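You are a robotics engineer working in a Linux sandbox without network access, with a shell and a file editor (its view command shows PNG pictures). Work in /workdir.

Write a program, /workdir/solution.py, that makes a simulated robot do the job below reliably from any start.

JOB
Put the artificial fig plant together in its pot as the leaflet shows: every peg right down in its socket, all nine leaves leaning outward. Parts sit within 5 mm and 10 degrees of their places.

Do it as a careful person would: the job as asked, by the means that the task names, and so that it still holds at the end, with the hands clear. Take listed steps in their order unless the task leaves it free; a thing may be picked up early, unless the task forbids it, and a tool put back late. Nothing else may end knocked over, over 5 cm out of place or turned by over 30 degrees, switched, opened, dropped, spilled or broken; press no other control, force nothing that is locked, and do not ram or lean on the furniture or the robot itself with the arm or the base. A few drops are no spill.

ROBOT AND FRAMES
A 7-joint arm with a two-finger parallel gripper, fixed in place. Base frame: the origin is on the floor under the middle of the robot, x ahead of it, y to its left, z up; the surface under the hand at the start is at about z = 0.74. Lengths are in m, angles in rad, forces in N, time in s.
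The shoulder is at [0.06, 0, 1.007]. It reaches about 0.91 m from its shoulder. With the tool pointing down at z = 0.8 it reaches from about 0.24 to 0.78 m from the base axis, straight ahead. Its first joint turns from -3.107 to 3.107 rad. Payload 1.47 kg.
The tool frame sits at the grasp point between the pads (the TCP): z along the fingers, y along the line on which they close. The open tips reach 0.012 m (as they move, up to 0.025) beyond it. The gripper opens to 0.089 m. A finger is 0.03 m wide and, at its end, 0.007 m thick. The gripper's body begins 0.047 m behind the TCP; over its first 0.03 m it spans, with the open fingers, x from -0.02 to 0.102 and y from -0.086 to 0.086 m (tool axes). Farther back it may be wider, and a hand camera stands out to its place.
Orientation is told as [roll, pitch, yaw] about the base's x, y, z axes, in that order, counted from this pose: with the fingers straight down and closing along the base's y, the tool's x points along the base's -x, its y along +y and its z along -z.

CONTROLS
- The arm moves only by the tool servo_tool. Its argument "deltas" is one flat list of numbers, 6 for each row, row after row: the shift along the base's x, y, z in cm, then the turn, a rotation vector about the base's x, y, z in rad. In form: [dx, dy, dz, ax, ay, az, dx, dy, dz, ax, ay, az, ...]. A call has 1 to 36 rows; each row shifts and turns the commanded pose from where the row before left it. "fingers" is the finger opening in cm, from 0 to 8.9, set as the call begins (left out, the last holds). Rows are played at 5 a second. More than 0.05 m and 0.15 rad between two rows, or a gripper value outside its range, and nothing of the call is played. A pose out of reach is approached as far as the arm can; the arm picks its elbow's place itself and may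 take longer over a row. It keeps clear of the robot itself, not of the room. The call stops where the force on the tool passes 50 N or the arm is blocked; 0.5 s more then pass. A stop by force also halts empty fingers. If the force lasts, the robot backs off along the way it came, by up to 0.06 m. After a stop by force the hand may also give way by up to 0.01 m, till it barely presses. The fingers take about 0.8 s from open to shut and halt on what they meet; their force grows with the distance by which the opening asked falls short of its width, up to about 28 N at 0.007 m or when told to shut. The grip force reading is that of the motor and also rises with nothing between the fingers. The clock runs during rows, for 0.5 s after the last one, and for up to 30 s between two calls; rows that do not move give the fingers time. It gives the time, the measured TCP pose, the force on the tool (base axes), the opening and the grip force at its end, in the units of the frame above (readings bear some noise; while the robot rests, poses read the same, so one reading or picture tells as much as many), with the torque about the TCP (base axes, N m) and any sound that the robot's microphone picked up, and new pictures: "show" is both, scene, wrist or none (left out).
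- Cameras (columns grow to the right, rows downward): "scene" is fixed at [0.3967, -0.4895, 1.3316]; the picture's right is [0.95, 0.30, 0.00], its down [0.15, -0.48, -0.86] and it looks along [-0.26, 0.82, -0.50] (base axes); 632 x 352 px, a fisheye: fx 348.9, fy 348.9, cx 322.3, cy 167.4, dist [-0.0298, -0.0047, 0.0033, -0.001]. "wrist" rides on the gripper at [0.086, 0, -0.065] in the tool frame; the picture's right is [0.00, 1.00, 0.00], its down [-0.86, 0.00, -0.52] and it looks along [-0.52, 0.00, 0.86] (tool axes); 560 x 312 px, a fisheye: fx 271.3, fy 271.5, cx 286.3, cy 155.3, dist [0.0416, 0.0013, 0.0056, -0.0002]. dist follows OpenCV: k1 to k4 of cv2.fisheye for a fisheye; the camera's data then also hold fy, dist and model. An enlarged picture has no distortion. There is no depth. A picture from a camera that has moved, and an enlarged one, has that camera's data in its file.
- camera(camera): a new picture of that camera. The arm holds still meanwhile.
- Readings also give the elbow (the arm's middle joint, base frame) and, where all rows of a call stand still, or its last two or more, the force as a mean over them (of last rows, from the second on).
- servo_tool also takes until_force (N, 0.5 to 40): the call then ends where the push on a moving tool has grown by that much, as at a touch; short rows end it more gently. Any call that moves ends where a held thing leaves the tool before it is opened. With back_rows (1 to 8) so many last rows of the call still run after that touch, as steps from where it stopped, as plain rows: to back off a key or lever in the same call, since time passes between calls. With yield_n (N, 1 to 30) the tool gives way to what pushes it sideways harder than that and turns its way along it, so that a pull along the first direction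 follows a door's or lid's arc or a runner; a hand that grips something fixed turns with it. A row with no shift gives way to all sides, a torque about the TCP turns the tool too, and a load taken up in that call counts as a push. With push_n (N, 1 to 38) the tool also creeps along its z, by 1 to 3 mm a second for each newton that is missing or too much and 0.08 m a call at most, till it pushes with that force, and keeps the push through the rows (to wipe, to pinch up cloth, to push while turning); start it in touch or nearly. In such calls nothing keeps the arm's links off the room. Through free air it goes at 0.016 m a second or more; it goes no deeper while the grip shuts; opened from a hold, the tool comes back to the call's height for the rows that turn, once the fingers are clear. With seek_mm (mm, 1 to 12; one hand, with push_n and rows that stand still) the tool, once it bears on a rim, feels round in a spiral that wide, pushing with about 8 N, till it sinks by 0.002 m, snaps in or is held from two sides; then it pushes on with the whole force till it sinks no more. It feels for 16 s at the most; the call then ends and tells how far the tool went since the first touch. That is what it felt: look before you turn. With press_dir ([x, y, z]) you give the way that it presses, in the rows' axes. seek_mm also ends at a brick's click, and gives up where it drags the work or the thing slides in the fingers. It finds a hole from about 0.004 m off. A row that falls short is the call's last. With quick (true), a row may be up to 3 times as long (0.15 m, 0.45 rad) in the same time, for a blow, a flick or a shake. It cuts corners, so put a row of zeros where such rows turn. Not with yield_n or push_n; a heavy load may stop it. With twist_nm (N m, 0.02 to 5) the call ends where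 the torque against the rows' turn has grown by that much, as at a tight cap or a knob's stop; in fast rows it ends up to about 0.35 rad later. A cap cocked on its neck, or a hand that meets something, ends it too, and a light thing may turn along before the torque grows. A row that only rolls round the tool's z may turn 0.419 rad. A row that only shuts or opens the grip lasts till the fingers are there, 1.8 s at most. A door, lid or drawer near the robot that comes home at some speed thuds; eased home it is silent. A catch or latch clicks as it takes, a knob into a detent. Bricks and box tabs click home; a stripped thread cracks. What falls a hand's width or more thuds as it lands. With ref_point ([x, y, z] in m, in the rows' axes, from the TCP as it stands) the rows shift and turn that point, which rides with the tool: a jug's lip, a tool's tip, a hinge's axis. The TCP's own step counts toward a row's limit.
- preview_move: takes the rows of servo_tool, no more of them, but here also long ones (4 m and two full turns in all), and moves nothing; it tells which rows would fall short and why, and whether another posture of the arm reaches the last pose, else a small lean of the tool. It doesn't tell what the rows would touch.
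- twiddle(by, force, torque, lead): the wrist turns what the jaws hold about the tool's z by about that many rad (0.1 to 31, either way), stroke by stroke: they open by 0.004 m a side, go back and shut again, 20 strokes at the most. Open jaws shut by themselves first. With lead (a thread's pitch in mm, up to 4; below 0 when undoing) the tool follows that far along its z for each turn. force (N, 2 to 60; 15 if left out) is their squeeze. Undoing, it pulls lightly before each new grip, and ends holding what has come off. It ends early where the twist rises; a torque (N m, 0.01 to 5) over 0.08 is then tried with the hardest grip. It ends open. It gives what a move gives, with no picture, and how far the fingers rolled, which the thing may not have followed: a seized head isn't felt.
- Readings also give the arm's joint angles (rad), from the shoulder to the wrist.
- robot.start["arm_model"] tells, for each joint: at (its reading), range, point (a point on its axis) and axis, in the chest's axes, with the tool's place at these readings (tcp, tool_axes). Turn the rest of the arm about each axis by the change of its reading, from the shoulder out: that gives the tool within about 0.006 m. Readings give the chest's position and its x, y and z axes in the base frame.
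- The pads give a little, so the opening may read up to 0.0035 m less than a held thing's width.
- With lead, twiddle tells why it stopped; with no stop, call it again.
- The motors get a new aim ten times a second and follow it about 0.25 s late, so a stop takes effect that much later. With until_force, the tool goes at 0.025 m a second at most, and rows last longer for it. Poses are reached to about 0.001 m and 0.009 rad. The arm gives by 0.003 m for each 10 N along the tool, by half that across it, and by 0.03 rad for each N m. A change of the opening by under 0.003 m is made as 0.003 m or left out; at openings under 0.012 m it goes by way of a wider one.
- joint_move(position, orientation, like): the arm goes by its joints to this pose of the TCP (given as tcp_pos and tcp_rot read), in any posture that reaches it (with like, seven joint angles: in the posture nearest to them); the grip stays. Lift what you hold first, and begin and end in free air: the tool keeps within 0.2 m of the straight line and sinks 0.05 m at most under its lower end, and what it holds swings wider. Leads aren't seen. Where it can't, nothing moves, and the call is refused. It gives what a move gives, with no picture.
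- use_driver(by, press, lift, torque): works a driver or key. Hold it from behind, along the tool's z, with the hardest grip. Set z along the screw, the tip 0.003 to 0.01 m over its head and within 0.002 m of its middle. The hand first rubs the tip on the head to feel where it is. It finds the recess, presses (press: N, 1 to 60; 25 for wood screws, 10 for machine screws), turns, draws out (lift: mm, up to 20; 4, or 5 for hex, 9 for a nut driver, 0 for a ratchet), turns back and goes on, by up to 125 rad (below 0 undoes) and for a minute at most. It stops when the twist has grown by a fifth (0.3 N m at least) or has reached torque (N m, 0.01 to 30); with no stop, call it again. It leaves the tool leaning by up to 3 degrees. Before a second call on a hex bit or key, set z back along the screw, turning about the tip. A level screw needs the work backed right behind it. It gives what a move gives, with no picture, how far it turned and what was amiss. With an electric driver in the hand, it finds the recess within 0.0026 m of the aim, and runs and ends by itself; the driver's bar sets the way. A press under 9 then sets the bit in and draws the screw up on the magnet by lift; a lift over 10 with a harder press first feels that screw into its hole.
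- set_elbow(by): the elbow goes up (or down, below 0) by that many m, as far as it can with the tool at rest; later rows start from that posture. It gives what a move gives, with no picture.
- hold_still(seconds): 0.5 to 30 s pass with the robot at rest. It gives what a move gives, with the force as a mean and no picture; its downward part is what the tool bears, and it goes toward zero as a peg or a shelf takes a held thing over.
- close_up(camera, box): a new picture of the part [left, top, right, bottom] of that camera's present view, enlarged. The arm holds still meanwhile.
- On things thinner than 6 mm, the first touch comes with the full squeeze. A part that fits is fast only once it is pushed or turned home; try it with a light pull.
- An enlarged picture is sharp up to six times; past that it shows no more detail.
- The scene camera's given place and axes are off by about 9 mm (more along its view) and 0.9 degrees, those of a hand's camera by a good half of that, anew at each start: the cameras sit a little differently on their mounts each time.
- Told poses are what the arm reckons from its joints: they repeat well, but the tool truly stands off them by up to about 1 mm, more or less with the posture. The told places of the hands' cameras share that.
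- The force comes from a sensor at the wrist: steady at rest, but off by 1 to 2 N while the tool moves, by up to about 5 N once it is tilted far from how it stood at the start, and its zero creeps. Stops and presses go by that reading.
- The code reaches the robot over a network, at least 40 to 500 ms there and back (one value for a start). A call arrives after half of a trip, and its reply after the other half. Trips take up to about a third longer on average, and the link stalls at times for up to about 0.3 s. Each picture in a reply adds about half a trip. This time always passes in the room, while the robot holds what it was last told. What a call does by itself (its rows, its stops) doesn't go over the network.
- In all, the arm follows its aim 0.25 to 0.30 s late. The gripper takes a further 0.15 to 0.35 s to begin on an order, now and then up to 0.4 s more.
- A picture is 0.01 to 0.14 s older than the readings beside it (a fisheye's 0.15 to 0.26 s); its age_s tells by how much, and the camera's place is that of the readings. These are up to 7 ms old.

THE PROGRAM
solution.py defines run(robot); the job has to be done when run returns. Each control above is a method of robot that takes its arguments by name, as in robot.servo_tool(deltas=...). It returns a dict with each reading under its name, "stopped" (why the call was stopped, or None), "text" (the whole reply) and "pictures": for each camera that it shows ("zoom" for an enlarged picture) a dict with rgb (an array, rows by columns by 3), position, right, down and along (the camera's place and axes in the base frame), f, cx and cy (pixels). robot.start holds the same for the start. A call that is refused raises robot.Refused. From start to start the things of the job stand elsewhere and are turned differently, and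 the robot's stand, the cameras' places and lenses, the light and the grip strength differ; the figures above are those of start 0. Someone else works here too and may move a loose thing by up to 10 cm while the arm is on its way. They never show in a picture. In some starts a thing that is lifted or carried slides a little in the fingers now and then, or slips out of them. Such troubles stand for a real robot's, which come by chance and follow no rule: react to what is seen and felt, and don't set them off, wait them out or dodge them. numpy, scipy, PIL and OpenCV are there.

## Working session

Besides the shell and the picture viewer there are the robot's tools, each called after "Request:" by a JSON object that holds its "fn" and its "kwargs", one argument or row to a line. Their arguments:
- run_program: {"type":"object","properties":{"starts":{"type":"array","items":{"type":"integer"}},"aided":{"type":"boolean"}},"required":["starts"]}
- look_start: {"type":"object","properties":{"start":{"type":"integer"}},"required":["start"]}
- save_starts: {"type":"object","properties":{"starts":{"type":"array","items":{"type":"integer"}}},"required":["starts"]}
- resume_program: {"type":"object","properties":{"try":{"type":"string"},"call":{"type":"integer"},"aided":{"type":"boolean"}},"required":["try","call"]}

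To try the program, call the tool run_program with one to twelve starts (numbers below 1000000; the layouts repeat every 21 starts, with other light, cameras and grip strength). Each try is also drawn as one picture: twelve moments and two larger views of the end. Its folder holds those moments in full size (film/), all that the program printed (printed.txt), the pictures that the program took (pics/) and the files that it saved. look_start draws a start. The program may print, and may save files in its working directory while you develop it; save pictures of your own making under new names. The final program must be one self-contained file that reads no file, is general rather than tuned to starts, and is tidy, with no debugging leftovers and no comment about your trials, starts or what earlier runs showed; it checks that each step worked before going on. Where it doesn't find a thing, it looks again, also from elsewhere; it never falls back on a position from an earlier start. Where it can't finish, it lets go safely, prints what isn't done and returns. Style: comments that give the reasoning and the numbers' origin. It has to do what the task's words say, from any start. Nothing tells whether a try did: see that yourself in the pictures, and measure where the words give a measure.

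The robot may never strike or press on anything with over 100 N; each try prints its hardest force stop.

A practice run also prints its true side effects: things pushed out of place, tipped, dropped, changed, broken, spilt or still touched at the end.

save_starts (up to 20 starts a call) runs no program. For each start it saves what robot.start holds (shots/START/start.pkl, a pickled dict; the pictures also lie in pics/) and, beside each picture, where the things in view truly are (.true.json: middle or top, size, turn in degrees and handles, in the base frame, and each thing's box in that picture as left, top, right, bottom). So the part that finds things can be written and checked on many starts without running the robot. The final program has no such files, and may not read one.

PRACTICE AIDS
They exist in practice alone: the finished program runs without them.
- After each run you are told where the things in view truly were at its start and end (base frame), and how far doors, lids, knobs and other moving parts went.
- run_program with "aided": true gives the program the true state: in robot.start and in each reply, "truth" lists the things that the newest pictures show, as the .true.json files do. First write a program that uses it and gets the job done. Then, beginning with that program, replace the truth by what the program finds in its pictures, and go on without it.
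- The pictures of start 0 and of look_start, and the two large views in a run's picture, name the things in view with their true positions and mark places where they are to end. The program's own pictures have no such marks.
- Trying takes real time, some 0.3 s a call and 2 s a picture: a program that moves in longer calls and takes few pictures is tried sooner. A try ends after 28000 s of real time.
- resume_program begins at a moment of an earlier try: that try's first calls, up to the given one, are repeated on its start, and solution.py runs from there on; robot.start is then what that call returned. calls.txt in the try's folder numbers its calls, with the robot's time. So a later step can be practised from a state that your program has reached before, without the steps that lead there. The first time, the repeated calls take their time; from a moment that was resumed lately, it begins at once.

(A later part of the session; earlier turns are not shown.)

```bash
cd /workdir; cat src/a_geom.py src/c_arm.py src/d_room.py
```

```text
import collections
import contextlib
import copy
import functools
import itertools

import cv2
import numpy as np
from scipy import ndimage
from scipy.spatial import cKDTree
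from scipy.spatial.transform import Rotation

MM = 1e-3
DEG = np.pi / 180
UP = np.array([0.0, 0.0, 1.0])
DOWN = np.diag([-1.0, 1.0, -1.0])  # the tool's axes at roll = pitch = yaw = 0


# ---------------------------------------------------------------- rigid motions (4 x 4 matrices, metres)

def pose(R=np.eye(3), p=(0, 0, 0)):
    T = np.eye(4)
    T[:3, :3], T[:3, 3] = R, p
    return T


def rot(vector):
    return cv2.Rodrigues(np.asarray(vector, float))[0]


def rotvec(R):
    return Rotation.from_matrix(R).as_rotvec()


def shift(x=0.0, y=0.0, z=0.0):
    return pose(p=(x, y, z))


def turn(x=0.0, y=0.0, z=0.0):
    return pose(rot((x, y, z)))


def twist(six):
    return pose(rot(six[3:]), six[:3])


def inv(T):
    return pose(T[:3, :3].T, -T[:3, :3].T @ T[:3, 3])


def apply(T, X):
    return X @ T[:3, :3].T + T[:3, 3]


def norm(v):
    return np.linalg.norm(v, axis=-1)


def unit(v):
    return v / (norm(v)[..., None] + 1e-18)


def wrap(angle):
    return (angle + np.pi) % (2 * np.pi) - np.pi


def bearing(v):
    return np.arctan2(v[1], v[0])


def apart(A, B):
    """Distance and angle between two poses."""
    return norm(A[:3, 3] - B[:3, 3]), norm(rotvec(A[:3, :3] @ B[:3, :3].T))


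def lean(T):
    """Angle between a pose's z and the vertical."""
    return np.arccos(np.clip(T[2, 2], -1, 1))


# ---------------------------------------------------------------- meshes (built in millimetres)
# A piece is a grid of points: rings one after another (closed), or an open sheet.

def circle(r, n=24):
    a = np.arange(n) * 2 * np.pi / n
    return r * np.c_[np.cos(a), np.sin(a)]


def polygon(corners, n=24):
    c = np.array(corners, float)
    f = np.arange(n // len(c))[:, None] / (n // len(c))
    return np.concatenate([a + (b - a) * f for a, b in zip(c, np.roll(c, -1, 0))])


def oblong(a, b, n=24):
    return np.roll(polygon([(a / 2, b / 2), (-a / 2, b / 2), (-a / 2, -b / 2), (a / 2, -b / 2)], n), n // 8, 0)


def loft(rings, T=np.eye(4)):
    return apply(T, np.array([np.c_[xy, np.full(len(xy), z)] for xy, z in rings])), True


def lathe(profile, n=24):
    return loft([(circle(max(r, 0.01), n), z) for r, z in profile])


def prism(xy, z0, z1, T=np.eye(4)):
    middle = xy.mean(0) + (xy - xy.mean(0)) * 0.001
    return loft([(middle, z0), (xy, z0), (xy, z1), (middle, z1)], T)


def block(x0, x1, y0, y1, z0, z1):
    return prism(np.array([(x0, y0), (x1, y0), (x1, y1), (x0, y1)], float), z0, z1)


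def tube(path, n=12):
    """A round bar along points (x, z, radius) of the xz plane."""
    path = np.array(path, float)
    c = circle(1, n)
    rings = [np.c_[x + r * c[:, 0] * tz, r * c[:, 1], z - r * c[:, 0] * tx]
             for (x, z, r), (tx, tz) in zip(path, unit(np.gradient(path[:, :2], axis=0)))]
    ends = [g.mean(0) + (g - g.mean(0)) * 0.01 for g in (rings[0], rings[-1])]
    return np.array(ends[:1] + rings + ends[1:]), True


class Shape:
    """A mesh that can tell its outline as seen from any point, and give points spread over its surface."""

    def __init__(self, pieces):
        tris, edges, normals, tri_piece, edge_piece = [], [], [], [], []
        for k, (G, closed) in enumerate(pieces):
            G = (np.concatenate([G, G[:, :1]], 1) if closed else G) * MM
            a, b, c, d = G[:-1, :-1], G[:-1, 1:], G[1:, 1:], G[1:, :-1]
            tris += [np.stack([a, b, c], 2).reshape(-1, 3, 3), np.stack([a, c, d], 2).reshape(-1, 3, 3)]
            tri_piece += [k] * (2 * len(tris[-1]))
            n = unit(np.cross(c - a, d - b))
            rows = np.concatenate([n[:1] * 0, n, n[:1] * 0])
            cols = np.concatenate([n[:, -1:], n] if closed else [n[:, :1] * 0, n, n[:, :1] * 0], 1)
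            m = cols.shape[1] - 1
            for A, B, n1, n2 in ((G[:, :-1], G[:, 1:], rows[:-1], rows[1:]),
                                 (G[:-1, :m], G[1:, :m], cols[:, :-1], cols[:, 1:])):
                edges.append(np.stack([A, B], 2).reshape(-1, 2, 3))
                normals.append(np.stack([n1, n2], 2).reshape(-1, 2, 3))
                edge_piece += [k] * len(edges[-1])
        self.tris, self.edges, self.normals = map(np.concatenate, (tris, edges, normals))
        self.tri_piece, self.edge_piece = np.array(tri_piece), np.array(edge_piece)
        sheet = np.array([not closed for _, closed in pieces])
        self.two_sided = sheet[self.tri_piece]
        self.tri_normal = np.cross(self.tris[:, 1] - self.tris[:, 0], self.tris[:, 2] - self.tris[:, 0])
        border = (norm(self.normals) == 0).any(1)
        self.rim = border & sheet[self.edge_piece]
        self.crease = ((self.normals[:, 0] * self.normals[:, 1]).sum(1) < 0.6) & ~border & ~sheet[self.edge_piece]
        self.usable = np.ones(len(self.edges), bool)
        self.corners = np.unique(self.tris.reshape(-1, 3).round(5), axis=0)
        self.middle = (self.corners.min(0) + self.corners.max(0)) / 2
        self.radius = norm(self.corners - self.middle).max()
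        self.clouds = {}

    def facing(self, eye):
        return self.tris[(((eye - self.tris[:, 0]) * self.tri_normal).sum(1) > 1e-10) | self.two_sided]

    def outline(self, eye, count):
        """Evenly spaced points on silhouettes and creases: places, directions, silhouette or not, piece."""
        side = np.einsum('ijk,ik->ij', self.normals, eye - self.edges.mean(1))
        silhouette = (side[:, 0] * side[:, 1] < 0) | self.rim
        i = np.flatnonzero((silhouette | self.crease & (side > 0).any(1)) & self.usable)
        step = self.edges[i, 1] - self.edges[i, 0]
        ends = np.cumsum(norm(step))
        t = (np.arange(count) + 0.5) * ends[-1] / count
        j = np.searchsorted(ends, t)
        along = unit(step[j])
        return self.edges[i[j], 1] - along * (ends[j] - t)[:, None], along, silhouette[i[j]], self.edge_piece[i[j]]

    def cloud(self, gap, without=()):
        """Surface points about `gap` apart, leaving out the pieces named."""
        if (gap, without) not in self.clouds:
            tris = self.tris[~np.isin(self.tri_piece, without)]
            cuts = np.ceil(norm(tris - np.roll(tris, 1, 1)).max(1) / gap).astype(int) + 1
            points = []
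            for n in np.unique(cuts):
                share = np.array([(i, j, n - i - j) for i in range(n + 1) for j in range(n + 1 - i)]) / n
                points.append((share @ tris[cuts == n]).reshape(-1, 3))
            self.clouds[gap, without] = thinned(np.concatenate(points), gap)
        return self.clouds[gap, without]


def thinned(X, gap):
    cell = np.round(X / gap).astype(np.int64)
    return X[np.unique((cell[:, 0] * 8192 + cell[:, 1]) * 8192 + cell[:, 2], return_index=True)[1]]


# ---------------------------------------------------------------- the kit
# Sizes in mm, measured by fitting these meshes to enlarged pictures from several sides. A part's origin is the
# shoulder over its peg and z is the peg's axis; x points to a corner of a three-sided key, or to a leaf's blade.

SIZES = ('large', 'medium', 'small')
LENGTHS = ('long', 'medium', 'short')
POT_RIM, POT_FLOOR, POT_BOSS = 87.5, 71.4, 88.5
TRUNK_HEIGHT = (64.5, 56.0, 47.45)
TRUNK_RADIUS = (10.38, 9.65, 8.94)
CUP_RADIUS = (35.0, 30.0, 25.0)  # how far the three leaf cups stand from the trunk's axis
CUP_BEARING = (60, 0, 60)        # the keys make the tiers alternate
CUP_BELOW_TOP = 16.0
TRUNK_PEG, LEAF_PEG, BUD_PEG = 19.4, 14.9, 17.0
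COLLAR_RADIUS, COLLAR_HEIGHT = 6.15, 13.95
DROOP = 4 * DEG                  # a leaf's weight tips it by this much in its socket
PLATE, RAIL = 5.0, 26.0          # heights of a stem holder's floor and of its two rails


def cups(k):
    """Where the three leaves sit on trunk k, in its axes (metres)."""
    return [turn(z=(CUP_BEARING[k] + 120 * j) * DEG) @ shift(CUP_RADIUS[k] * MM, 0, (TRUNK_HEIGHT[k] - CUP_BELOW_TOP) * MM)
            for j in range(3)]


def top(k):
    """The three ways in which the next piece sits on trunk k, or on the pot's boss for k = -1."""
    return [turn(z=120 * j * DEG) @ shift(z=(TRUNK_HEIGHT[k] if k >= 0 else POT_BOSS) * MM) for j in range(3)]


def trunk_shape(k):
    """Pieces: body, peg, then cup and branch three times."""
    H, r = TRUNK_HEIGHT[k], TRUNK_RADIUS[k]
    hole = (polygon(circle(8.68, 3)), polygon(circle(7.38, 3)), circle(4.1))[k]
    flat, corner = ((4.76, 7.04), (4.18, 6.13), (3.56, 5.25))[k]
    half = (2 * flat - corner) / np.sqrt(3)
    key = np.concatenate([np.array([[corner, -half], [corner, half]]) @ rot(UP * 120 * j * DEG)[:2, :2].T
                          for j in range(3)])
    pieces = [loft([(circle(0.01), 0), (circle(r - 0.9), 0), (circle(r - 0.3), 0.6), (circle(r), H - 0.6),
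                    (circle(r - 0.6), H), (hole, H), (hole, H - 20), (hole * 0.001, H - 20)]),
              loft([(key * 0.001, -TRUNK_PEG), (key * 0.84, -TRUNK_PEG), (key, 1.2 - TRUNK_PEG), (key, 0)])]
    z, slot = H - CUP_BELOW_TOP, oblong(8.2, 5.2)
    cup = loft([(circle(0.01), z - 21.1), (circle(6.2), z - 21.1), (circle(7.42), z - 15.6), (circle(7.42), z - 0.6),
                (circle(6.82), z), (slot, z), (slot, z - 15), (slot * 0.001, z - 15)], shift(CUP_RADIUS[k]))
    branch = tube([(6, (12.3, 5.4, 5.2)[k], 3.77), (CUP_RADIUS[k] - 2, (28, 19.5, 10.9)[k], 3.77)])
    for j in range(3):
        T = turn(z=(CUP_BEARING[k] + 120 * j) * DEG)
        pieces += [(apply(T, cup[0]), True), (apply(T, branch[0]), True)]
    return Shape(pieces)


def blade_grid(k):
    """Right edge, midrib and left edge of a blade at 17 stations. The midrib's slope falls evenly along it."""
    first, last, length, width = ((43.3, 12.9, 118, 76.3), (55.2, 25.1, 93.9, 60.8), (65.3, 35.45, 69.9, 45.3))[k]
    s = np.array([0, 3, 8, 14, 21, 28, 35, 43, 51, 59, 67, 75, 82, 89, 94, 98, 100]) / 100
    half = np.array([41, 287, 492, 581, 649, 640, 636, 722, 838, 924, 981, 979, 882, 755, 536, 310, 57]) * width / 2000
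    curl = np.array([3, 61, 122, 129, 104, 98, 132, 175, 153, 132, 191, 236, 177, 106, 78, 49, 10]) * width / 2000
    slope = (first + (last - first) * s) * DEG
    t = np.c_[np.cos(slope), np.sin(slope)]
    rib = (9.78, 25.88) + np.r_[[[0, 0]], np.cumsum((t[1:] + t[:-1]) / 2 * np.diff(s)[:, None], 0)] * length
    edge = rib + np.c_[-t[:, 1], t[:, 0]] * curl[:, None]
    return np.stack([np.c_[xz[:, 0], side * half, xz[:, 1]] for side, xz in ((-1, edge), (0, rib), (1, edge))], 1)


def leaf_shape(k):
    """Pieces: collar, peg, stalk, blade."""
    blade, peg = blade_grid(k), oblong(8, 5, 8)
    end = blade[2, 1]
    return Shape([lathe([(0, 0), (COLLAR_RADIUS, 0), (COLLAR_RADIUS, COLLAR_HEIGHT), (2.92, 18.06), (0, 18.06)]),
                  loft([(peg * 0.001, -LEAF_PEG), (oblong(6, 3.76, 8), -LEAF_PEG), (peg, 1.32 - LEAF_PEG), (peg, 0)]),
                  tube([(0.26, 17.6, 2.54), (1.09, 20.63, 2.45), (3.05, 22.2, 2.35), (9.81, 25.91, 1.91),
                        (end[0] + 0.5, end[2] - 1.3, 1.45)]),
                  (blade, False)])


def bud_shape():
    """Pieces: collar with bud, peg."""
    return Shape([lathe([(0, 0), (6.5, 0), (6.5, 12.4), (5, 15.4), (5.63, 18), (6.96, 22), (7.35, 26), (7.11, 31),
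                         (5.93, 37), (4.05, 44), (1.98, 50), (0.3, 54.6)]),
                  lathe([(0, -BUD_PEG), (3.2, -BUD_PEG), (3.9, 1 - BUD_PEG), (3.9, 0)])])


def pot_shape():
    """Pieces: pot, boss. The origin is on the table."""
    hole = polygon(circle(9.79, 3))
    return Shape([lathe([(0, 0), (42.7, 0), (52.07, POT_RIM - 1), (51.07, POT_RIM), (48.46, POT_RIM),
                         (48, POT_RIM - 1), (47, POT_FLOOR), (1, POT_FLOOR)], 48),
                  loft([(circle(11.93), POT_FLOOR), (circle(11.93), POT_BOSS - 1.1), (circle(10.83), POT_BOSS),
                        (hole, POT_BOSS), (hole, POT_BOSS - 17), (hole * 0.001, POT_BOSS - 17)])])


def gravel_shape():
    """Pieces: collar, disc. The origin is on its underside."""
    return Shape([lathe([(17.05, 6), (17.05, 15.64), (12.67, 15.64), (12.67, 0)], 32),
                  lathe([(12.67, 0), (45.3, 0), (45.3, 6), (17.05, 6)], 48)])


def holder_shape():
    """x points from the near rail to the far one."""
    return Shape([block(-90, 90, -120, 120, 0, PLATE), block(-90, -56, -120, 120, PLATE, RAIL),
                  block(33, 67, -120, 120, PLATE, RAIL)])


def leaflet_shape():
    """Pieces: a sheet that faces -x and leans back by 30 degrees, and the room taken by its prop."""
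    shape = Shape([(np.array([[(x, -210, 2), (x, 210, 2)], [(57, -210, 265), (57, 210, 265)]], float), False)
                   for x in (-95, 96)])
    shape.usable = shape.edge_piece == 0
    return shape


# ---------------------------------------------------------------- the hand (mm, tool axes; measured in the same way)

def finger_shape():
    """Pad, plate and rib of the finger on the +y side; the origin is the middle of its tip's inner edge."""
    def slab(half, z0, z1, r, y0, y1):
        arc = circle(r, 12)[:4]
        side = np.r_[arc[::-1] * (1, -1) + (half - r, z0 + r), arc + (half - r, z1 - r)]
        return prism(np.r_[side, side[::-1] * (-1, 1)], -y1, -y0, turn(x=np.pi / 2))

    shape = Shape([slab(14.7, -38.7, -1.35, 2.8, 0, 2.05), slab(15.95, -40, 0, 3.95, 2.05, 7),
                   block(-7.9, 7.9, 7, 13, -40, -10.3)])
    shape.usable = (shape.edge_piece == 0) | (shape.edges[:, :, 2].max(1) > -30 * MM)  # the rest runs into the links
    return shape


def tip_reach(opening):
    """How far the tips stand beyond the TCP: the fingers swing on links 55 mm long."""
    return (np.sqrt(55 ** 2 - (opening / 2 / MM - 8.94) ** 2) - 29.67) * MM


@functools.lru_cache(maxsize=64)
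def hand_boxes(opening):
    """The hand's +y half as boxes: middles, half sizes, the rounding of the edges along y, and a margin."""
    h, t = opening / 2 / MM, tip_reach(opening) / MM
    boxes = np.array([(-14.7, 14.7, h, h + 4, t - 39, t - 1.3, 2.8, 0),                              # pad
                      (-16, 16, h + 2, h + 7, t - 45, t, 4, 0), (-8, 8, h + 7, h + 13, t - 45, t - 10, 0, 0),
                      (-15, 15, h + 2, h + 17, -70, t - 39, 0, 3), (-9, 9, h, h + 33, -80, t - 50, 0, 3),  # links
                      (-7, 7, h, min(h + 53, 87), -85, t - 58, 0, 3),
                      (-20, 25, -51, 51, -80, -46, 0, 5), (-30, 33, -51, 51, -120, -80, 0, 6),       # body
                      (-45, 45, -53, 53, -260, -120, 0, 8), (-58, 0, -18, 18, -117, -79, 0, 6),
                      (74, 110, -13, 13, -97, -61, 12, 6),                                           # camera
                      (30, 65, -6, 6, -130, -96, 0, 6), (60, 95, -6, 6, -112, -78, 0, 6)]) * MM
    low, high = boxes[:, 0:6:2], boxes[:, 1:6:2]
    return (low + high) / 2, (high - low) / 2 - boxes[:, 6:7] * (1, 0, 1), boxes[:, 6], boxes[:, 7]


def hand_gap(X, opening, most):
    """How far the nearest of some points (tool axes) is from the hand and its margins, up to `most`."""
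< truncated lines 340-372 >
...           self.shapes[kind, size] = self.BUILD[kind](*(() if size is None else (size,)))
        self.kind, self.size, self.T = kind, size, T
        self.parked = 0  # how often it has been set aside
        self.base = self.seat = None  # the thing that takes its peg, and its place in that thing's axes

    @property
    def shape(self):
        return self.shapes[self.kind, self.size]

    @property
    def name(self):
        if self.size is None:
            return 'gravel bed' if self.kind == 'gravel' else self.kind
        return '%s %s' % ((SIZES if self.kind == 'leaf' else LENGTHS)[self.size], self.kind)

    @property
    def middle(self):
        return apply(self.T, self.shape.middle)

    @property
    def place(self):
        return self.base.T @ self.seat

    def at(self, T):
        return Thing(self.kind, self.size, T)

    def cloud(self, gap, without=()):
        return apply(self.T, self.shape.cloud(gap, without))


# ---------------------------------------------------------------- the arm

class Setback(Exception):
    """A step did not go as planned; the caller looks again and tries anew."""


class Joints:
    """The arm's kinematics, from robot.start['arm_model']."""
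    SPARE = 0.08  # rad kept from each joint's end

    def __init__(self, start):
        model = start['arm_model']
        chest = pose(np.array(start['chest axes']).T, start['chest position'])
        self.zero = np.array(model['at'])
        self.low, self.high = np.array(model['range']).T + [[self.SPARE], [-self.SPARE]]
        self.points = apply(chest, np.array(model['point']))
        self.axes = unit(np.array(model['axis']) @ chest[:3, :3].T)
        self.tool = pose(told_pose(start)[:3, :3], apply(chest, np.array(model['tcp'])))

    def forward(self, q):
        """The tool's pose, and a point on each joint's axis with its direction."""
        R, t, points, axes = np.eye(3), np.zeros(3), [], []
        for point, axis, angle in zip(self.points, self.axes, q - self.zero):
            points.append(R @ point + t)
            axes.append(R @ axis)
            R = R @ rot(axis * angle)
            t = points[-1] - R @ point
        return pose(R, t) @ self.tool, np.array(points), np.array(axes)

    def solve(self, T, q=None):
        """Joint angles for a tool pose, near q or else with the elbow up; None where there are none."""
        if norm(T[:3, 3] - 0.25 * T[:3, 2] - self.points[1]) > 0.74:  # the wrist is beyond the stretched arm
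            return None
        if q is None:
            q = np.array([bearing(T[:3, 3] - 0.25 * T[:3, 2] - self.points[1]), 0.2, 0, 1.7, 0, 1.3, 0])
            R = self.forward(q)[0][:3, :3]
            axis = np.cross(R[:, 2], T[:3, 2])
            R = rot(unit(axis) * np.arctan2(norm(axis), R[:, 2] @ T[:3, 2])) @ R
            q[6] = np.arctan2(T[:3, 0] @ R[:, 1], T[:3, 0] @ R[:, 0])
            found = self.solve(T, q)
            if found is None and abs(q[6]) > 2.4:  # near the last joint's end: try its other end
                found = self.solve(T, np.r_[q[:6], -q[6]])
            return found
        q = np.clip(q, self.low, self.high)
        for count in range(40):
            now, points, axes = self.forward(q)
            miss = np.r_[T[:3, 3] - now[:3, 3], 0.3 * cv2.Rodrigues(T[:3, :3] @ now[:3, :3].T)[0][:, 0]]
            if norm(miss) < 0.5 * MM and count > 5:
                return q
            J = np.r_[np.cross(axes, now[:3, 3] - points).T, 0.3 * axes.T]
            wish = np.array([0, 0, -0.4 * q[2] * (count < 5), 0, 0, 0, 0])
            for _ in range(2):  # a joint at its end is left out and the others make up for it
                step = wish + J.T @ np.linalg.solve(J @ J.T + 1e-4 * np.eye(6), miss - J @ wish)
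                stuck = (q >= self.high) & (step > 0) | (q <= self.low) & (step < 0)
                if not stuck.any():
                    break
                J[:, stuck] = 0
            q = np.clip(q + step * min(1, 0.5 / (np.abs(step).max() + 1e-9)), self.low, self.high)
        return None

    def links(self, q):
        """Centres of balls, 0.06 m in radius, that cover the arm from the elbow to the wrist."""
        tool, points, axes = self.forward(q)
        bend = points[4] - axes[4] * ((points[4] - points[3]) @ axes[4])
        chain = [points[3], bend, points[4], apply(tool, UP * -0.25)]
        return np.concatenate([np.linspace(a, b, n) for a, b, n in zip(chain, chain[1:], (2, 7, 3))])


def told_pose(reply):
    return pose(Rotation.from_euler('xyz', reply['tcp_rot']).as_matrix() @ DOWN, reply['tcp_pos'])


def between(A, B, f):
    return pose(rot(rotvec(B[:3, :3] @ A[:3, :3].T) * f) @ A[:3, :3], A[:3, 3] + (B[:3, 3] - A[:3, 3]) * f)


class Hand:
    """Moves the tool and takes pictures. T is the tool's pose: the joint readings are coarse (0.7 mm), so it
    comes from the camera's place in the last picture and the shifts commanded since."""

    def __init__(self, robot):
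        self.robot = robot
        self.joints = Joints(robot.start)
        self.error = np.eye(4)
        self.lens = View(robot.start['pictures']['wrist'], robot.start['width'], self.error)
        self.reply, self.T = robot.start, self.lens.tool

    @property
    def opening(self):
        return self.reply['width']

    @property
    def q(self):
        return np.array(self.reply['joint angles'])

    @property
    def force(self):
        return np.array(self.reply['wrist_force'])

    def note(self, reply, aim):
        """Takes in a reply, and tells whether the tool got to its aim."""
        self.reply = reply
        distance, angle = apart(told_pose(reply), aim)
        arrived = not reply['stopped'] and distance < 4 * MM and angle < 0.03
        self.T = aim if arrived else told_pose(reply)
        return arrived

    def follow(self, path, step=0.045, swing=0.14, rest=0, opening=None, **how):
        """Goes through the poses of a path in straight rows, then stands for `rest` rows."""
        poses = [self.T]
        for B in path:
            A = poses[-1]
            distance, angle = apart(A, B)
            n = int(np.ceil(max(distance / step, angle / swing, 1e-3)))
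            poses += [between(A, B, (k + 1) / n) for k in range(n)]
        poses += poses[-1:] * rest
        if opening is not None:
            how['fingers'] = float(opening * 100)
        for first in range(0, len(poses) - 1, 36):
            part = poses[first:first + 37]
            rows = [np.r_[(B[:3, 3] - A[:3, 3]) * 100, rotvec(B[:3, :3] @ A[:3, :3].T)] for A, B in zip(part, part[1:])]
            if not self.note(self.robot.servo_tool(deltas=np.ravel(rows).tolist(), **how), part[-1]):
                return False
        return True

    def grip(self, opening, rest=1):
        self.follow([], rest=rest, opening=opening)
        return self.opening

    def repose(self, T, q):
        """Goes to a pose by the joints, to get into the posture q."""
        angles = Rotation.from_matrix(T[:3, :3] @ DOWN).as_euler('xyz')
        try:
            return self.note(self.robot.joint_move(position=T[:3, 3].tolist(), orientation=angles.tolist(),
                                                   like=q.tolist()), T)
        except self.robot.Refused:
            return False

    def look(self, at=None, margin=0.0):
        """A wrist picture; enlarged round the points `at` (base frame) and `margin` metres more, if given."""
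        if at is None:
            reply = self.robot.camera(camera='wrist')
        else:
            X = apply(inv(self.T @ MOUNT @ self.error), np.atleast_2d(at))
            u = np.clip(self.lens.pixels(X), 0, self.lens.size)
            # Past six times (94 px of the fisheye picture) an enlargement shows no more detail.
            side = np.clip(np.ptp(u, axis=0).max() + 2 * margin / norm(X).min() * self.lens.f[0], 94, self.lens.size[1])
            corner = np.clip((u.min(0) + u.max(0) - side) / 2, 0, self.lens.size - side)
            reply = self.robot.close_up(camera='wrist', box=np.r_[corner, corner + side].astype(int).tolist())
        view = View(next(iter(reply['pictures'].values())), self.opening, self.error)
        self.T = view.tool
        return view

    def calibrate(self, views, sights=(), reach=14 * MM, renew=()):
        """Finds how the camera truly sits, from the fingers' outlines in the views and from upright things seen
        from several sides. sights: (thing, its views). The views in `renew` take on the result."""
        links = [(view, FINGER, lambda x, F=F: inv(MOUNT @ self.error @ twist(x[:6])) @ F, np.zeros((0, 3, 3)))
                 for view in views for F in view.fingers()]
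        for k, (thing, its_views) in enumerate(sights, 1):
            links += [(view, thing.shape, lambda x, told=view.told, T=thing.T, k=k:
                       inv(told @ self.error @ twist(x[:6])) @ T @ twist(x[6 * k:6 * k + 6]), view.screen([]))
                      for view in its_views]
        # The mount is off by about 6 mm and half a degree; the fingers alone leave 2 mm of that.
        sigma = [2 if sights else 6] * 3 + [0.5] * 3 + [3, 3, 3, 0.1, 0.1, 1] * len(sights)
        x, traces = align(links, np.multiply(sigma, ([MM] * 3 + [DEG] * 3) * (len(sights) + 1)), reach,
                          starts=16 if sights else 300, count=400)
        self.error = self.error @ twist(x[:6])
        for k, (thing, _) in enumerate(sights, 1):
            thing.T = thing.T @ twist(x[6 * k:6 * k + 6])
        for view in renew:
            view.T, view.cover = view.told @ self.error, None
        return agreement(traces)


def viewpoint(target, distance, heading, slant, above=0.0):
    """The tool's pose that puts the camera at a distance from a target, facing along `heading` and `slant` from
    straight down, with the target `above` rad from the picture's middle towards the fingers."""
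    R = (turn(z=heading) @ turn(y=above + 31.13 * DEG - slant))[:3, :3] @ DOWN
    ray = np.array([np.cos(heading) * np.sin(slant), np.sin(heading) * np.sin(slant), -np.cos(slant)])
    return pose(R, target - ray * distance - R @ MOUNT[:3, 3])


# ---------------------------------------------------------------- keeping clear

class Room:
    """Points on the things that the hand must keep off: 7 mm apart, and 1 mm apart close round `focus`."""

    def __init__(self, things, table, focus=None):
        self.table = table
        self.far = np.concatenate([t.cloud(7 * MM) for t in things] + [np.zeros((1, 3))])
        self.tree = cKDTree(self.far)
        self.near = self.far[:0]
        if focus is not None:
            close = [t.cloud(MM) for t in things if norm(t.cloud(7 * MM) - focus).min() < 0.04]
            self.near = np.concatenate([self.near] + [X[norm(X - focus) < 0.04] for X in close])
            distance = norm(self.far - focus)
            self.far = self.far[(distance > 0.038) & (distance < 0.45)]

    def gap(self, T, opening, most):
        """The hand's clearance, up to `most`. Between the sparse points a corner may reach 3 mm deeper."""
        most = hand_gap(apply(inv(T), self.far), opening, most + 3 * MM) - 3 * MM
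        return hand_gap(apply(inv(T), self.near), opening, most)

    def distance(self, X):
        """How far some points stay from the things, up to 0.1 m."""
        return min(self.tree.query(X, distance_upper_bound=0.1)[0].min(), 0.1)

    def admits(self, links):
        return self.distance(links) > 0.075 and links[:, 2].min() > self.table + 0.08


class Router:
    """Finds ways through free air for the hand, with its opening and its load (points in the tool's axes).
    Both stay over the height `floor`, except on their way up or down."""

    def __init__(self, joints, room, opening, load=None, floor=0.0):
        self.joints, self.room, self.opening, self.load, self.floor = joints, room, opening, load, floor

    def clear(self, T, q, margin):
        floor = max(self.room.table, self.floor * (margin > 0)) + margin
        if self.load is not None:
            X = apply(T, self.load)
            if X[:, 2].min() < floor or self.room.distance(X) < margin + 4 * MM:
                return False
        return (hand_bottom(T, self.opening) >= floor and self.room.gap(T, self.opening, margin + MM) >= margin
                and self.room.admits(self.joints.links(q)))

    def straight(self, A, q, B, margin):
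        """The joint angles at the end of a straight move, or None if it is not free."""
        if self.joints.solve(B, q) is None:
            return None
        distance, angle = apart(A, B)
        for f in np.linspace(0, 1, int(max(distance / 0.02, angle / 0.1)) + 2)[1:]:
            T = between(A, B, f)
            q = self.joints.solve(T, q)
            if q is None or not self.clear(T, q, margin):
                return None
        return q

    def rise(self, T, q, height):
        """A way up to a height: straight if possible, else slanting, at first towards the robot, as the arm
        reaches less far up there."""
        up = height - T[2, 3]
        if up <= 0:
            return T, q
        back = bearing(T[:3, 3]) + np.pi
        for aside, way in [(0, 0), (0.06, 0), (0.12, 0), (0.2, 0)] + [(0.12, a) for a in (1, -1, 2, -2, 3)]:
            B = shift(aside * np.cos(back + way), aside * np.sin(back + way), up) @ T
            end = self.straight(T, q, B, -MM)
            if end is not None:
                return B, end
        return None

    def across(self, qa, qb, margin):
        """Tool poses while the joints turn evenly, which keeps them all within their ranges."""
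        steps = int(np.abs(qb - qa).max() / 0.04) + 2
        path = []
        for q in np.linspace(qa, qb, steps)[1:]:
            path.append(self.joints.forward(q)[0])
            if not self.clear(path[-1], q, margin):
                return None
        return path

    def route(self, A, qa, B):
        """A path from A to B: straight if they are close, else up, across and down, as low as is safe."""
        qb = self.joints.solve(B)
        if qb is None:
            return None
        distance, angle = apart(A, B)
        if distance < 0.2 and np.abs(qb - qa)[6] < 1.2 and self.straight(A, qa, B, 8 * MM) is not None:
            return [B]
        for height in self.room.table + np.array([0, 0.15, 0.22, 0.29, 0.35, 0.41, 0.47]):
            up = self.rise(A, qa, height)
            down = up and self.rise(B, qb, height)
            path = down and self.across(up[1], down[1], 25 * MM)
            if path:
                return [up[0]] * 2 + pruned([up[0]] + path[:-1] + [down[0]]) + [down[0], B]  # it pauses at the corners
        return None


def pruned(path):
    """As few of a dense path's poses as leave each step within one row of the servo; the first is left out."""
    kept = [path[0]]
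    for T, following in zip(path[1:], path[2:]):
        distance, angle = apart(kept[-1], following)
        if distance > 0.045 or angle > 0.14:
            kept.append(T)
    return kept[1:] + [path[-1]]
```

```bash
cd /workdir; cat src/f_plan.py src/g_plant.py
```

```text
# ---------------------------------------------------------------- choosing grasps

STANDOFF = 45 * MM  # the last stretch, over which the open hand moves along its own axis


def handle(part):
    """The round stretch of a part that the pads pinch: its ends along z and its diameter, in mm."""
    if part.kind == 'trunk':
        return 0, TRUNK_HEIGHT[part.size], 2 * TRUNK_RADIUS[part.size] - 0.2
    return dict(leaf=(0, COLLAR_HEIGHT, 2 * COLLAR_RADIUS), gravel=(6, 15.64, 34.1), bud=(20, 32, 14.7))[part.kind]


def centre(part):
    """The middle of a part's handle."""
    return apply(part.T, UP * np.mean(handle(part)[:2]) * MM)


def jaws(part, G):
    """A frame (part's axes) on the handle where the pads meet it: z along the handle, y across the pads."""
    low, high, _ = handle(part)
    across = unit(G[:3, 1] * (1, 1, 0))
    height = np.clip(apply(G, UP * 0.018)[2], (low + 3) * MM, (high - 3) * MM)
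    return pose(np.c_[np.cross(across, UP), across, UP], UP * height)


def centred(part, G):
    """What becomes of a grasp as the pads shut: they bring the handle midway between them and along them."""
    pivot = jaws(part, G)
    axis = np.cross(G[:3, 1], pivot[:3, 1])
    G = pose(p=pivot[:3, 3]) @ pose(rot(axis)) @ pose(p=-pivot[:3, 3]) @ G
    return G @ shift(y=apply(inv(G), pivot[:3, 3])[1])


def tight(gap, wanted, least):
    """The cost of a clearance: none from `wanted` up, and endless under `least` (mm)."""
    gap = np.asarray(gap) / MM
    return np.where(gap < least, np.inf, 2 * np.clip((wanted - gap) / (wanted - least), 0, 1) ** 2)


@functools.lru_cache(maxsize=None)
def surroundings(kind, size):
    """Points on a part apart from its handle, dense near it; for a leaf also those on the trunk that takes it."""
    shape, middle = Thing(kind, size).shape, centre(Thing(kind, size, np.eye(4)))
    fine, coarse = shape.cloud(0.6 * MM, (0,)), shape.cloud(2.5 * MM, (0,))
    own = np.r_[fine[norm(fine - middle) < 0.035], coarse[norm(coarse - middle) > 0.033]]
    if kind != 'leaf':
        return own, own[:0]
    trunk = Thing('trunk', size, inv(cups(size)[0])).cloud(0.6 * MM)
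    return own, trunk[(trunk[:, 2] > -0.005) & (norm(trunk) < 0.035)]


class Grasp:
    """A way to hold a part: G is the tool's pose in the part's axes. The hand comes with `opening` and leaves a
    socket with `release`, which is less, as there is little room in the plant."""

    def __init__(self, part, G, cost=0.0, wanted=2.5):
        self.G, self.cost, self.wanted = G, cost, wanted
        self.own, self.trunk = surroundings(part.kind, part.size)
        self.width = handle(part)[2] * MM
        self.opening = self.width + dict(leaf=8, bud=9, trunk=11, gravel=15)[part.kind] * MM
        self.release = self.width + dict(leaf=5, bud=6, trunk=8, gravel=10)[part.kind] * MM

    def gap(self, X):
        return hand_gap(apply(inv(self.G), X), self.width, 4 * MM)

    def own_cost(self):
        """The cost of how near the hand comes to the rest of the part."""
        X, gap = apply(inv(self.G), self.own), self.gap(self.own)
        for back in np.linspace(0, STANDOFF, 5):
            if gap > -MM:
                gap = hand_gap(X + UP * back, self.opening, gap)
        return tight(gap, self.wanted, -0.5)


def pinches(part, middle, spins, pitch, aside, bite, spare):
    """Tool poses whose pads close across a part's handle at the height `middle`: from any side (spin), with the
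    tool at an angle to its axis (pitch) and the handle off the pads' middle (aside). The tips go just so deep
    that `bite` mm of the handle would still lie on the pads if they were `spare` mm short."""
    low, high, width = handle(part)
    along = np.arange(low, high, 0.1) - middle
    x, z = aside + along * np.sin(pitch * DEG), -along * np.cos(pitch * DEG)
    outside = np.maximum(np.abs(x) - 11.9, 0)  # the pad is 29.4 wide, its corners rounded by 2.8, 1.35 from the tip
    needed = np.sort((z + 4.15 - np.sqrt(np.maximum(2.8 ** 2 - outside ** 2, 0)))[outside < 2.8])
    if len(needed) <= bite / 0.1:
        return []
    tool = turn(y=-pitch * DEG) @ pose(DOWN) @ shift(-aside * MM, 0, (needed[int(bite / 0.1)] + spare) * MM - tip_reach(width * MM))
    return [shift(z=middle * MM) @ turn(z=spin * DEG) @ tool for spin in spins]


@functools.lru_cache(maxsize=None)
def grasps(kind, size, final):
    """All grasps to be tried on a part; with the `final` ones it can go into the plant."""
    part = Thing(kind, size)
    if kind == 'leaf' and final:
        # In the plant the fingers pass between the blade and the top of the trunk, with 0.5 mm to spare on each
        # side at a small leaf. They keep to the middle of that gap.
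        found = []
        for spin, pitch in itertools.product(range(-20, 21, 10), range(10, 51, 5)):
            row = [Grasp(part, G) for aside in np.arange(-5, 5, 0.5) + 0.25 * pitch - 7
                   for G in pinches(part, 9, [spin], pitch, aside, 5, 2)]
            found.append(max(((min(g.gap(g.own), g.gap(g.trunk)), spin, g.G) for g in row), key=lambda f: f[0]))
        best = min(max(f[0] for f in found), 2.5 * MM)
        return [Grasp(part, G, 1.5 * max(best - gap, 0) / (best + 0.5 * MM) + (spin / 40) ** 2, 0)
                for gap, spin, G in found if gap > -0.3 * MM]
    middles, pitches, asides, bite, spare = dict(
        leaf=([7], range(-180, 180, 12), (-11, -6, 0, 6, 11), 5, 2.2),
        trunk=(handle(part)[1] - np.array([7, 18, 30]), range(-60, 61, 10) if final else range(-140, 141, 20), [0], 8, 3.5),
        bud=([26], range(-70, 71, 10), (-9, -5, 0, 5, 9), 7, 2.5), gravel=([11.5], (-10, 0, 10), [0], 4.2, 2))[kind]
    return [Grasp(part, G, (aside / 12) ** 2 + (middles[0] - middle) / 60)
            for middle, pitch, aside in itertools.product(middles, pitches, asides)
            for G in pinches(part, middle, range(0, 360, 12 if kind == 'leaf' else 20), pitch, aside, bite, spare)]


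def way_out(part):
    """The direction in which a part is lifted: along its peg if it stands, as that may be in a socket."""
    return part.T[:3, 2] if lean(part.T) < 12 * DEG else UP


def rests(part):
    """Attitudes in which a part may be put down with its lowest point at z = 0, each with a cost; the first is the
    one that it comes to rest in. A leaf falls on its belly from any tilt up to 120 degrees, where it stands on
    the tip of its blade. That is how one on its back is turned over."""
    if part.kind == 'leaf':
        lying = LYING[part.size]
        tilts = [(turn(x=roll * DEG) @ turn(y=tilt * DEG), (roll / 30) ** 2 + ((tilt - lying) / 35) ** 2)
                 for tilt in [lying, lying - 15] + list(range(120, lying + 8, -15)) for roll in (0, -20, 20, -40, 40)]
    elif part.kind == 'trunk':  # on its peg, or on its peg and two cups at the tilt that its mesh gives
        tilts = [(np.eye(4), 0)] + [(turn(y=(70, 66, 90)[part.size] * DEG)
                                     @ turn(z=(120 * j - CUP_BEARING[part.size] - 60) * DEG), 0.5) for j in range(3)]
    else:
        tilts = [(np.eye(4), 0)]
    return [(shift(z=-apply(T, part.shape.corners)[:, 2].min()) @ T, cost) for T, cost in tilts]


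def settled(part, T):
    """Where a part that is let go at T, touching the table, is likely to come to rest."""
    if part.kind != 'leaf':
        return T
    lowest = part.shape.corners[apply(T, part.shape.corners)[:, 2].argmin()]
    rest = turn(z=bearing(T[:3, 1]) - np.pi / 2) @ rests(part)[0][0]
    return shift(*apply(T, lowest) - apply(rest, lowest) * (1, 1, 0)) @ rest


def lies_over(upper, lower):
    """Whether one thing is in the way of another being lifted."""
    if norm(upper.middle - lower.middle) > upper.shape.radius + lower.shape.radius + STANDOFF:
        return False
    A, B = upper.cloud(2.5 * MM), lower.cloud(2.5 * MM)
    distance, k = cKDTree(A[:, :2]).query(B[:, :2])
    above = (A[k, 2] - B[:, 2])[distance < 2 * MM]
    return len(above) > 3 and above.mean() > 0 and above.min() < STANDOFF


Plan = collections.namedtuple('Plan', 'cost part grasp end')


class Planner:
    """Picks a grasp together with the place where the part is let go, at the least cost."""

    def __init__(self, joints, table, edge):
        self.joints, self.table, self.edge = joints, table, edge

    def room(self, part, things):
        return Room(things, self.table, centre(part))

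    def socket_room(self, part, things):
        """The room round a part in its seat. A leaf's grasps allow for its trunk already."""
        return self.room(part, [t for t in things if part.kind != 'leaf' or (t.kind, t.size) != ('trunk', part.size)])

    def slant_cost(self, T, width):
        """The cost of tool poses for their lean and their height over the table."""
        slant = np.arccos(np.clip(-T[..., 2, 2], -1, 1))
        return np.where(slant > 68 * DEG, np.inf, (slant / (45 * DEG)) ** 2 + tight(hand_bottom(T, width) - self.table, 3, 1))

    def station_cost(self, room, T, grasp, opening, way, wanted, least):
        """The cost of the hand at T, where it passes open along its own axis and shut along `way`."""
        gap = wanted * MM
        for back in np.array([0, 0.1, 0.2, 0.35, 0.55, 0.75, 1]) * STANDOFF:
            gap = room.gap(T @ shift(z=-back), opening, gap)
            gap = room.gap(shift(*way * back) @ T, grasp.width, gap)
            if gap < least * MM:
                return np.inf
        q = self.joints.solve(T)
        ends = [T @ shift(z=-STANDOFF), shift(*way * STANDOFF) @ T]
        postures = [q] if q is None else [q] + [self.joints.solve(E, q) for E in ends]
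        if any(p is None or not room.admits(self.joints.links(p)) for p in postures):
            return np.inf
        spare = min(np.minimum(p - self.joints.low, self.joints.high - p).min() for p in postures)
        stretch = min(p[3] for p in postures)  # the elbow's bend; a stretched arm has little reach left
        return float(tight(gap, wanted, least) + 2 * max(1 - spare / 0.25, 0) + 2 * max(1 - stretch / 0.6, 0))

    def seat_cost(self, room, seat, grasp):
        return self.station_cost(room, seat @ grasp.G, grasp, grasp.release, seat[:3, 2], 3, -2)

    def take_cost(self, room, part, grasp):
        T, way = part.T @ grasp.G, way_out(part)
        cost = grasp.own_cost
        if cost < np.inf:
            cost = cost + self.station_cost(room, T, grasp, grasp.opening, way, 4, 0.5)
        if cost < np.inf:  # there must be a way up from there, with the part
            T = shift(*way * STANDOFF) @ T
            router = Router(self.joints, room, grasp.width, apply(inv(grasp.G), part.shape.cloud(7 * MM)))
            if router.rise(T, self.joints.solve(T), self.table + 0.3) is None:
                return np.inf
        return cost

    def ranked(self, part, choices, ends):
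        """Pairs of a grasp and an end (pose, cost), with the costs that are quick to tell, cheapest first."""
        G, width = np.array([g.G for g in choices]), choices[0].width
        first = np.array([g.cost for g in choices]) + self.slant_cost(part.T @ G, width)
        usable = np.flatnonzero(first < np.inf)
        costs = np.array([first[usable] + self.slant_cost(E @ G[usable], width) + extra for E, extra in ends])
        for j, i in zip(*np.unravel_index(np.argsort(costs, axis=None)[:np.isfinite(costs).sum()], costs.shape)):
            yield costs[j, i], choices[usable[i]], j

    def direct(self, part, things, seats, good=0.0):
        """The best Plan that takes a part to one of its seats in one go, or the first that is `good` enough."""
        best, taking = Plan(8.0, part, None, None), {}
        here = self.room(part, things)
        there = functools.lru_cache()(lambda j: self.socket_room(part.at(seats[j]), things))
        for cost, grasp, j in self.ranked(part, grasps(part.kind, part.size, True), [(S, 0) for S in seats]):
            if cost > best.cost - 0.1 or best.cost < good:
                break
            if cost + taking.get(grasp, grasp.own_cost) < best.cost - 0.1:
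                cost += self.seat_cost(there(j), seats[j], grasp)
                if cost + grasp.own_cost < best.cost and grasp not in taking:
                    taking[grasp] = self.take_cost(here, part, grasp)
                best = min(best, Plan(cost + taking.get(grasp, np.inf), part, grasp, seats[j]), key=lambda p: p.cost)
        return best if best.grasp else None

    def lift(self, part, things):
        """The best Plan that takes a part so that it can be put down again; its end is only an attitude."""
        best, taking = Plan(16.0, part, None, None), {}
        here, ends = self.room(part, things), [(shift(z=self.table) @ T, cost) for T, cost in rests(part)]
        for cost, grasp, j in self.ranked(part, grasps(part.kind, part.size, False), ends):
            if cost > best.cost - 0.1:
                break
            if grasp not in taking:
                taking[grasp] = self.take_cost(here, part, grasp)
                best = min(best, Plan(cost + taking[grasp], part, grasp, ends[j][0]), key=lambda p: p.cost)
        return best if best.grasp else None

    def spots(self, part, attitude, things):
        """Shifts and turns over the table after which a part in this attitude lies free of all things; best first."""
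        cell, low = 5 * MM, self.edge.min(0) - 0.2
        free = np.zeros(np.ceil((self.edge.max(0) + 0.2 - low) / cell).astype(int)[::-1], np.uint8)
        cv2.fillConvexPoly(free, ((self.edge - low) / cell).round().astype(np.int32), 1)
        taken = np.clip((np.concatenate([t.cloud(cell) for t in things])[:, :2] - low) / cell, 0, np.array(free.shape[::-1]) - 1)
        for thing in things:
            if thing.kind == 'leaflet':
                cv2.fillConvexPoly(free, cv2.convexHull(((thing.cloud(cell)[:, :2] - low) / cell).astype(np.int32)), 0)
        free[taken[:, 1].astype(int), taken[:, 0].astype(int)] = 0
        space = ndimage.distance_transform_edt(free) * cell
        places = np.argwhere(space[::4, ::4] > 0.025)[:, ::-1] * 4 * cell + low
        outline = thinned(apply(attitude, part.shape.cloud(cell)) * (1, 1, 0), 2 * cell)
        axis = next(t for t in things if t.kind == 'pot').T[:2, 3]
        options = []
        for yaw in np.arange(0, 360, 30) * DEG:
            X = (places[:, None] + apply(turn(z=yaw), np.r_[[attitude[:3, 3]], outline])[:, :2] - low) / cell
            room = ndimage.map_coordinates(space, X.T[::-1], order=0)
            merit = np.minimum(room.min(0), 0.035) + 0.4 * np.minimum(room[0], 0.06) \
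                - 0.05 * np.abs(norm(places) - 0.52) - 0.01 * norm(places - part.middle[:2])
            for ahead in (0, 0.15):  # the hand will come from over the part and lean along it; the plant is wide
                merit -= 0.3 * np.maximum(0.32 - norm(places + ahead * np.array([np.cos(yaw), np.sin(yaw)]) - axis), 0)
            options += [(m, p, yaw) for m, p, least in zip(merit, places, room.min(0)) if least > 0.012]
        return [shift(*p) @ turn(z=yaw) for _, p, yaw in sorted(options, key=lambda o: -o[0])]

    def parking(self, part, grasp, things, cost_then):
        """Where to put down a held part. cost_then tells the cost of taking it up again from a pose."""
        ends = [(shift(z=self.table) @ T, cost) for T, cost in rests(part)]
        attitude = min(ends, key=lambda end: end[1] + self.slant_cost(end[0] @ grasp.G, grasp.width))[0]
        options = []
        for spot in self.spots(part, settled(part, attitude), things)[:1200:5]:
            end = spot @ attitude
            cost = self.station_cost(self.room(part.at(end), things), end @ grasp.G, grasp, grasp.opening, UP, 8, 3)
            if cost < 1:
                options.append((cost + min(cost_then(settled(part, end)), 20), end))
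                if options[-1][0] < 1.5 + 0.05 * len(options) or len(options) == 40:
                    break
        return min(options, key=lambda option: option[0])[1] if options else None


# ---------------------------------------------------------------- the plant and the table

# The leaflet's steps after the first, which is the pot itself.
STEPS = [('gravel', None)] + [step for k in range(3) for step in [('trunk', k)] + [('leaf', k)] * 3] + [('bud', None)]
FIXTURES = [('pot', None), ('holder', None), ('holder', None), ('leaflet', None)]


def peg_length(part):
    return dict(gravel=POT_BOSS - POT_FLOOR, trunk=TRUNK_PEG, leaf=LEAF_PEG, bud=BUD_PEG)[part.kind] * MM


def key_turn(pot, views):
    """How far the pot's three-sided socket is turned. Its corners make three dark spots on rings round the axis."""
    rings = np.concatenate([circle(r, 60) for r in (6, 7, 8)])
    X = apply(pot.T, np.c_[rings, np.full(len(rings), POT_BOSS)] * MM)
    light = sum(sample(view.soft, view.project(X)[None])[0].sum(1) for view in views)
    return np.angle(-light @ unit(rings).dot((1, 1j)) ** 3) / 3


def fit_in_place(part, views, others):
    """Fits a part that should be in its socket. That leaves it free only to rise and to tip, so even a single
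    picture tells its height."""
    part.T = part.place @ turn(y=DROOP * (part.kind == 'leaf'))
    side = 0.8 if part.kind == 'gravel' else 0.2
    return refit(part, views, others, [([side, side, 1, 1.5, 2, 1.5], 3 * MM), ([side, side, 6, 3, 4, 3], 10 * MM)],
                 np.eye(4))


def seated(part, within):
    """Whether a part is right down in its socket, and turned by less than the task's 10 degrees."""
    off = inv(part.place) @ part.T
    angle = lean(off) if part.kind in ('gravel', 'bud') else norm(rotvec(off[:3, :3]))
    return off[2, 3] < within and norm(off[:2, 3]) < within and angle < 9.5 * DEG


class Plant:
    """The pot and the parts on it, in their order. Each has its pose in its base's axes as `sits`."""

    def __init__(self, pot):
        self.pot, self.parts = pot, []

    @property
    def lacking(self):
        """The steps that are still to be done, in their order."""
        steps = list(STEPS)
        for part in self.parts:
            steps.remove((part.kind, part.size))
        return steps

    @property
    def cloud(self):
        return np.concatenate([thing.cloud(7 * MM) for thing in [self.pot] + self.parts])

    def base(self, part):
        k = {'gravel': -1, 'bud': 2, 'leaf': part.size}.get(part.kind, (part.size or 0) - 1)
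        return next((p for p in self.parts if (p.kind, p.size) == ('trunk', k)), self.pot)

    def seats(self, part):
        """The free places for a part, in its base's axes."""
        base = self.base(part)
        if part.kind == 'leaf':
            taken = [p.seat for p in self.parts if p.name == part.name]
            return [S for S in cups(part.size) if not any(np.allclose(S, used) for used in taken)]
        if part.kind == 'trunk':
            return top(part.size - 1)
        height = POT_FLOOR if part.kind == 'gravel' else TRUNK_HEIGHT[base.size]
        return [shift(z=height * MM) @ turn(z=a * DEG) for a in range(0, 360, 40)]

    def attach(self, part, seat):
        part.base, part.seat = self.base(part), seat
        part.sits = inv(part.base.T) @ part.T
        self.parts.append(part)

    def carry(self, moved):
        """Takes in a new pose of one member: those that sit on it go along."""
        for part in self.parts:
            if part is moved:
                part.sits = inv(part.base.T) @ part.T
            part.T = part.base.T @ part.sits

    def on(self, base):
        """All that stands on a member."""
        return [above for part in self.parts if part.base is base for above in [part] + self.on(part)]

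    def measure(self, views, things):
        """Takes in how the pot is turned and how the trunks lean. The leaves show that better than they do."""
        trunks = [part for part in self.parts if part.kind == 'trunk']
        if not trunks:
            self.pot.T = self.pot.T @ turn(z=key_turn(self.pot, views))
            return self.carry(self.pot)
        start, trials = self.pot.T, []
        for angle in np.array([0, 15, -15, 30, -30, 45, -45, 60]) * DEG:  # it looks the same every 120 degrees
            self.pot.T = start @ turn(z=angle)
            self.carry(self.pot)
            agrees = fit(self.pot, views, things, [0.5, 0.5, 0.5, 0.1, 0.1, 6], 10 * MM, np.eye(4), self.parts,
                         starts=16, count=150)
            trials.append((agrees, self.pot.T))
            if agrees > 0.7:
                break
        self.pot.T = max(trials, key=lambda trial: trial[0])[1]
        self.carry(self.pot)
        for trunk in trunks:
            fit(trunk, views, things, [0.5, 0.5, 1, 2, 2, 2], 6 * MM, np.eye(4),
                [leaf for leaf in self.on(trunk) if leaf.kind == 'leaf' and leaf.base is trunk], starts=16, count=300)
            self.carry(trunk)

    def before(self, part):
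        """The plant as it will stand when the last part of this kind and size is due."""
        plant = Plant(self.pot)
        plant.parts = list(self.parts)
        last = max(k for k, step in enumerate(self.lacking) if step == (part.kind, part.size))
        for step in self.lacking[:last]:
            ghost = Thing(*step)
            seat = plant.seats(ghost)[0]
            ghost.T = plant.base(ghost).T @ seat @ turn(y=DROOP * (ghost.kind == 'leaf'))
            plant.attach(ghost, seat)
        return plant

    def places(self, part):
        """The free places for a part, in the base frame."""
        return [self.base(part).T @ S for S in self.seats(part)]


class Order:
    """Decides which part is moved next: into the plant, or aside first."""
    EASY = 4.0  # a plan that costs more is not used if there is a way round it

    def __init__(self, planner, plant, things):
        self.planner, self.plant, self.things = planner, plant, things
        self.loose = [t for t in things if (t.kind, t.size) in STEPS and t not in plant.parts]

    def without(self, *gone):
        return [t for t in self.things if t not in gone]

    def into_plant(self, part, *gone):
        return self.planner.direct(part, self.without(part, *gone), self.plant.places(part))

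    def aside(self, part, *gone):
        return self.planner.lift(part, self.without(part, *gone))

    def later(self, part, T):
        """The cost of taking a part that lies at T into the plant when its turn comes."""
        plant = self.plant.before(part)
        fixed = [t for t in self.things if t not in self.loose + self.plant.parts + [part]] + plant.parts
        plan = self.planner.direct(part.at(T), fixed, plant.places(part), good=1.5)
        return plan.cost if plan else np.inf

    def freeing(self, part, depth=2):
        """The plan that sets a part aside, or else a neighbour that is in its way."""
        near = sorted((t for t in self.loose if t is not part and norm(t.middle - part.T[:3, 3]) < 0.2),
                      key=lambda t: norm(t.cloud(7 * MM) - part.T[:3, 3]).min())
        over = [t for t in near if lies_over(t, part)]
        own = self.aside(part)
        if own and (not depth or not over and own.cost < 2 * self.EASY):
            return own
        for other in (over or near[:3]) if depth else ():
            helped = self.aside(part, other)
            if over or helped and (not own or helped.cost < own.cost - 1):
                plan = self.freeing(other, depth - 1)
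                if plan:
                    return plan
        return own

    def next(self, kind, size):
        """The next part to take, and whether it goes into the plant."""
        axis = self.plant.pot.T[:2, 3]
        due = sorted((t for t in self.loose if (t.kind, t.size) == (kind, size)), key=lambda t: norm(t.T[:2, 3] - axis))
        plans = [plan for plan in map(self.into_plant, due) if plan]
        ready = [plan for plan in plans if plan.cost < self.EASY and not any(
            lies_over(t, plan.part) for t in self.loose if t is not plan.part)]
        if ready and kind == 'leaf':
            # Leaves spread over the table, so what they would put out of reach is moved while there is room.
            for part in self.loose:
                if part is not ready[0].part and norm(part.T[:2, 3] - axis) < 0.3 and not part.parked:
                    plan = self.later(part, part.T) > self.EASY and self.freeing(part)
                    if plan and not plan.part.parked:
                        return plan.part, False
        if ready:
            return ready[0].part, True
        for part in due:
            plan = part.parked < 3 and self.freeing(part)
            if plan and plan.part.parked < 3:
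                return plan.part, False
        if plans:
            return min(plans, key=lambda plan: plan.cost).part, True
        raise Setback('no way to take a ' + Thing(kind, size).name)
```

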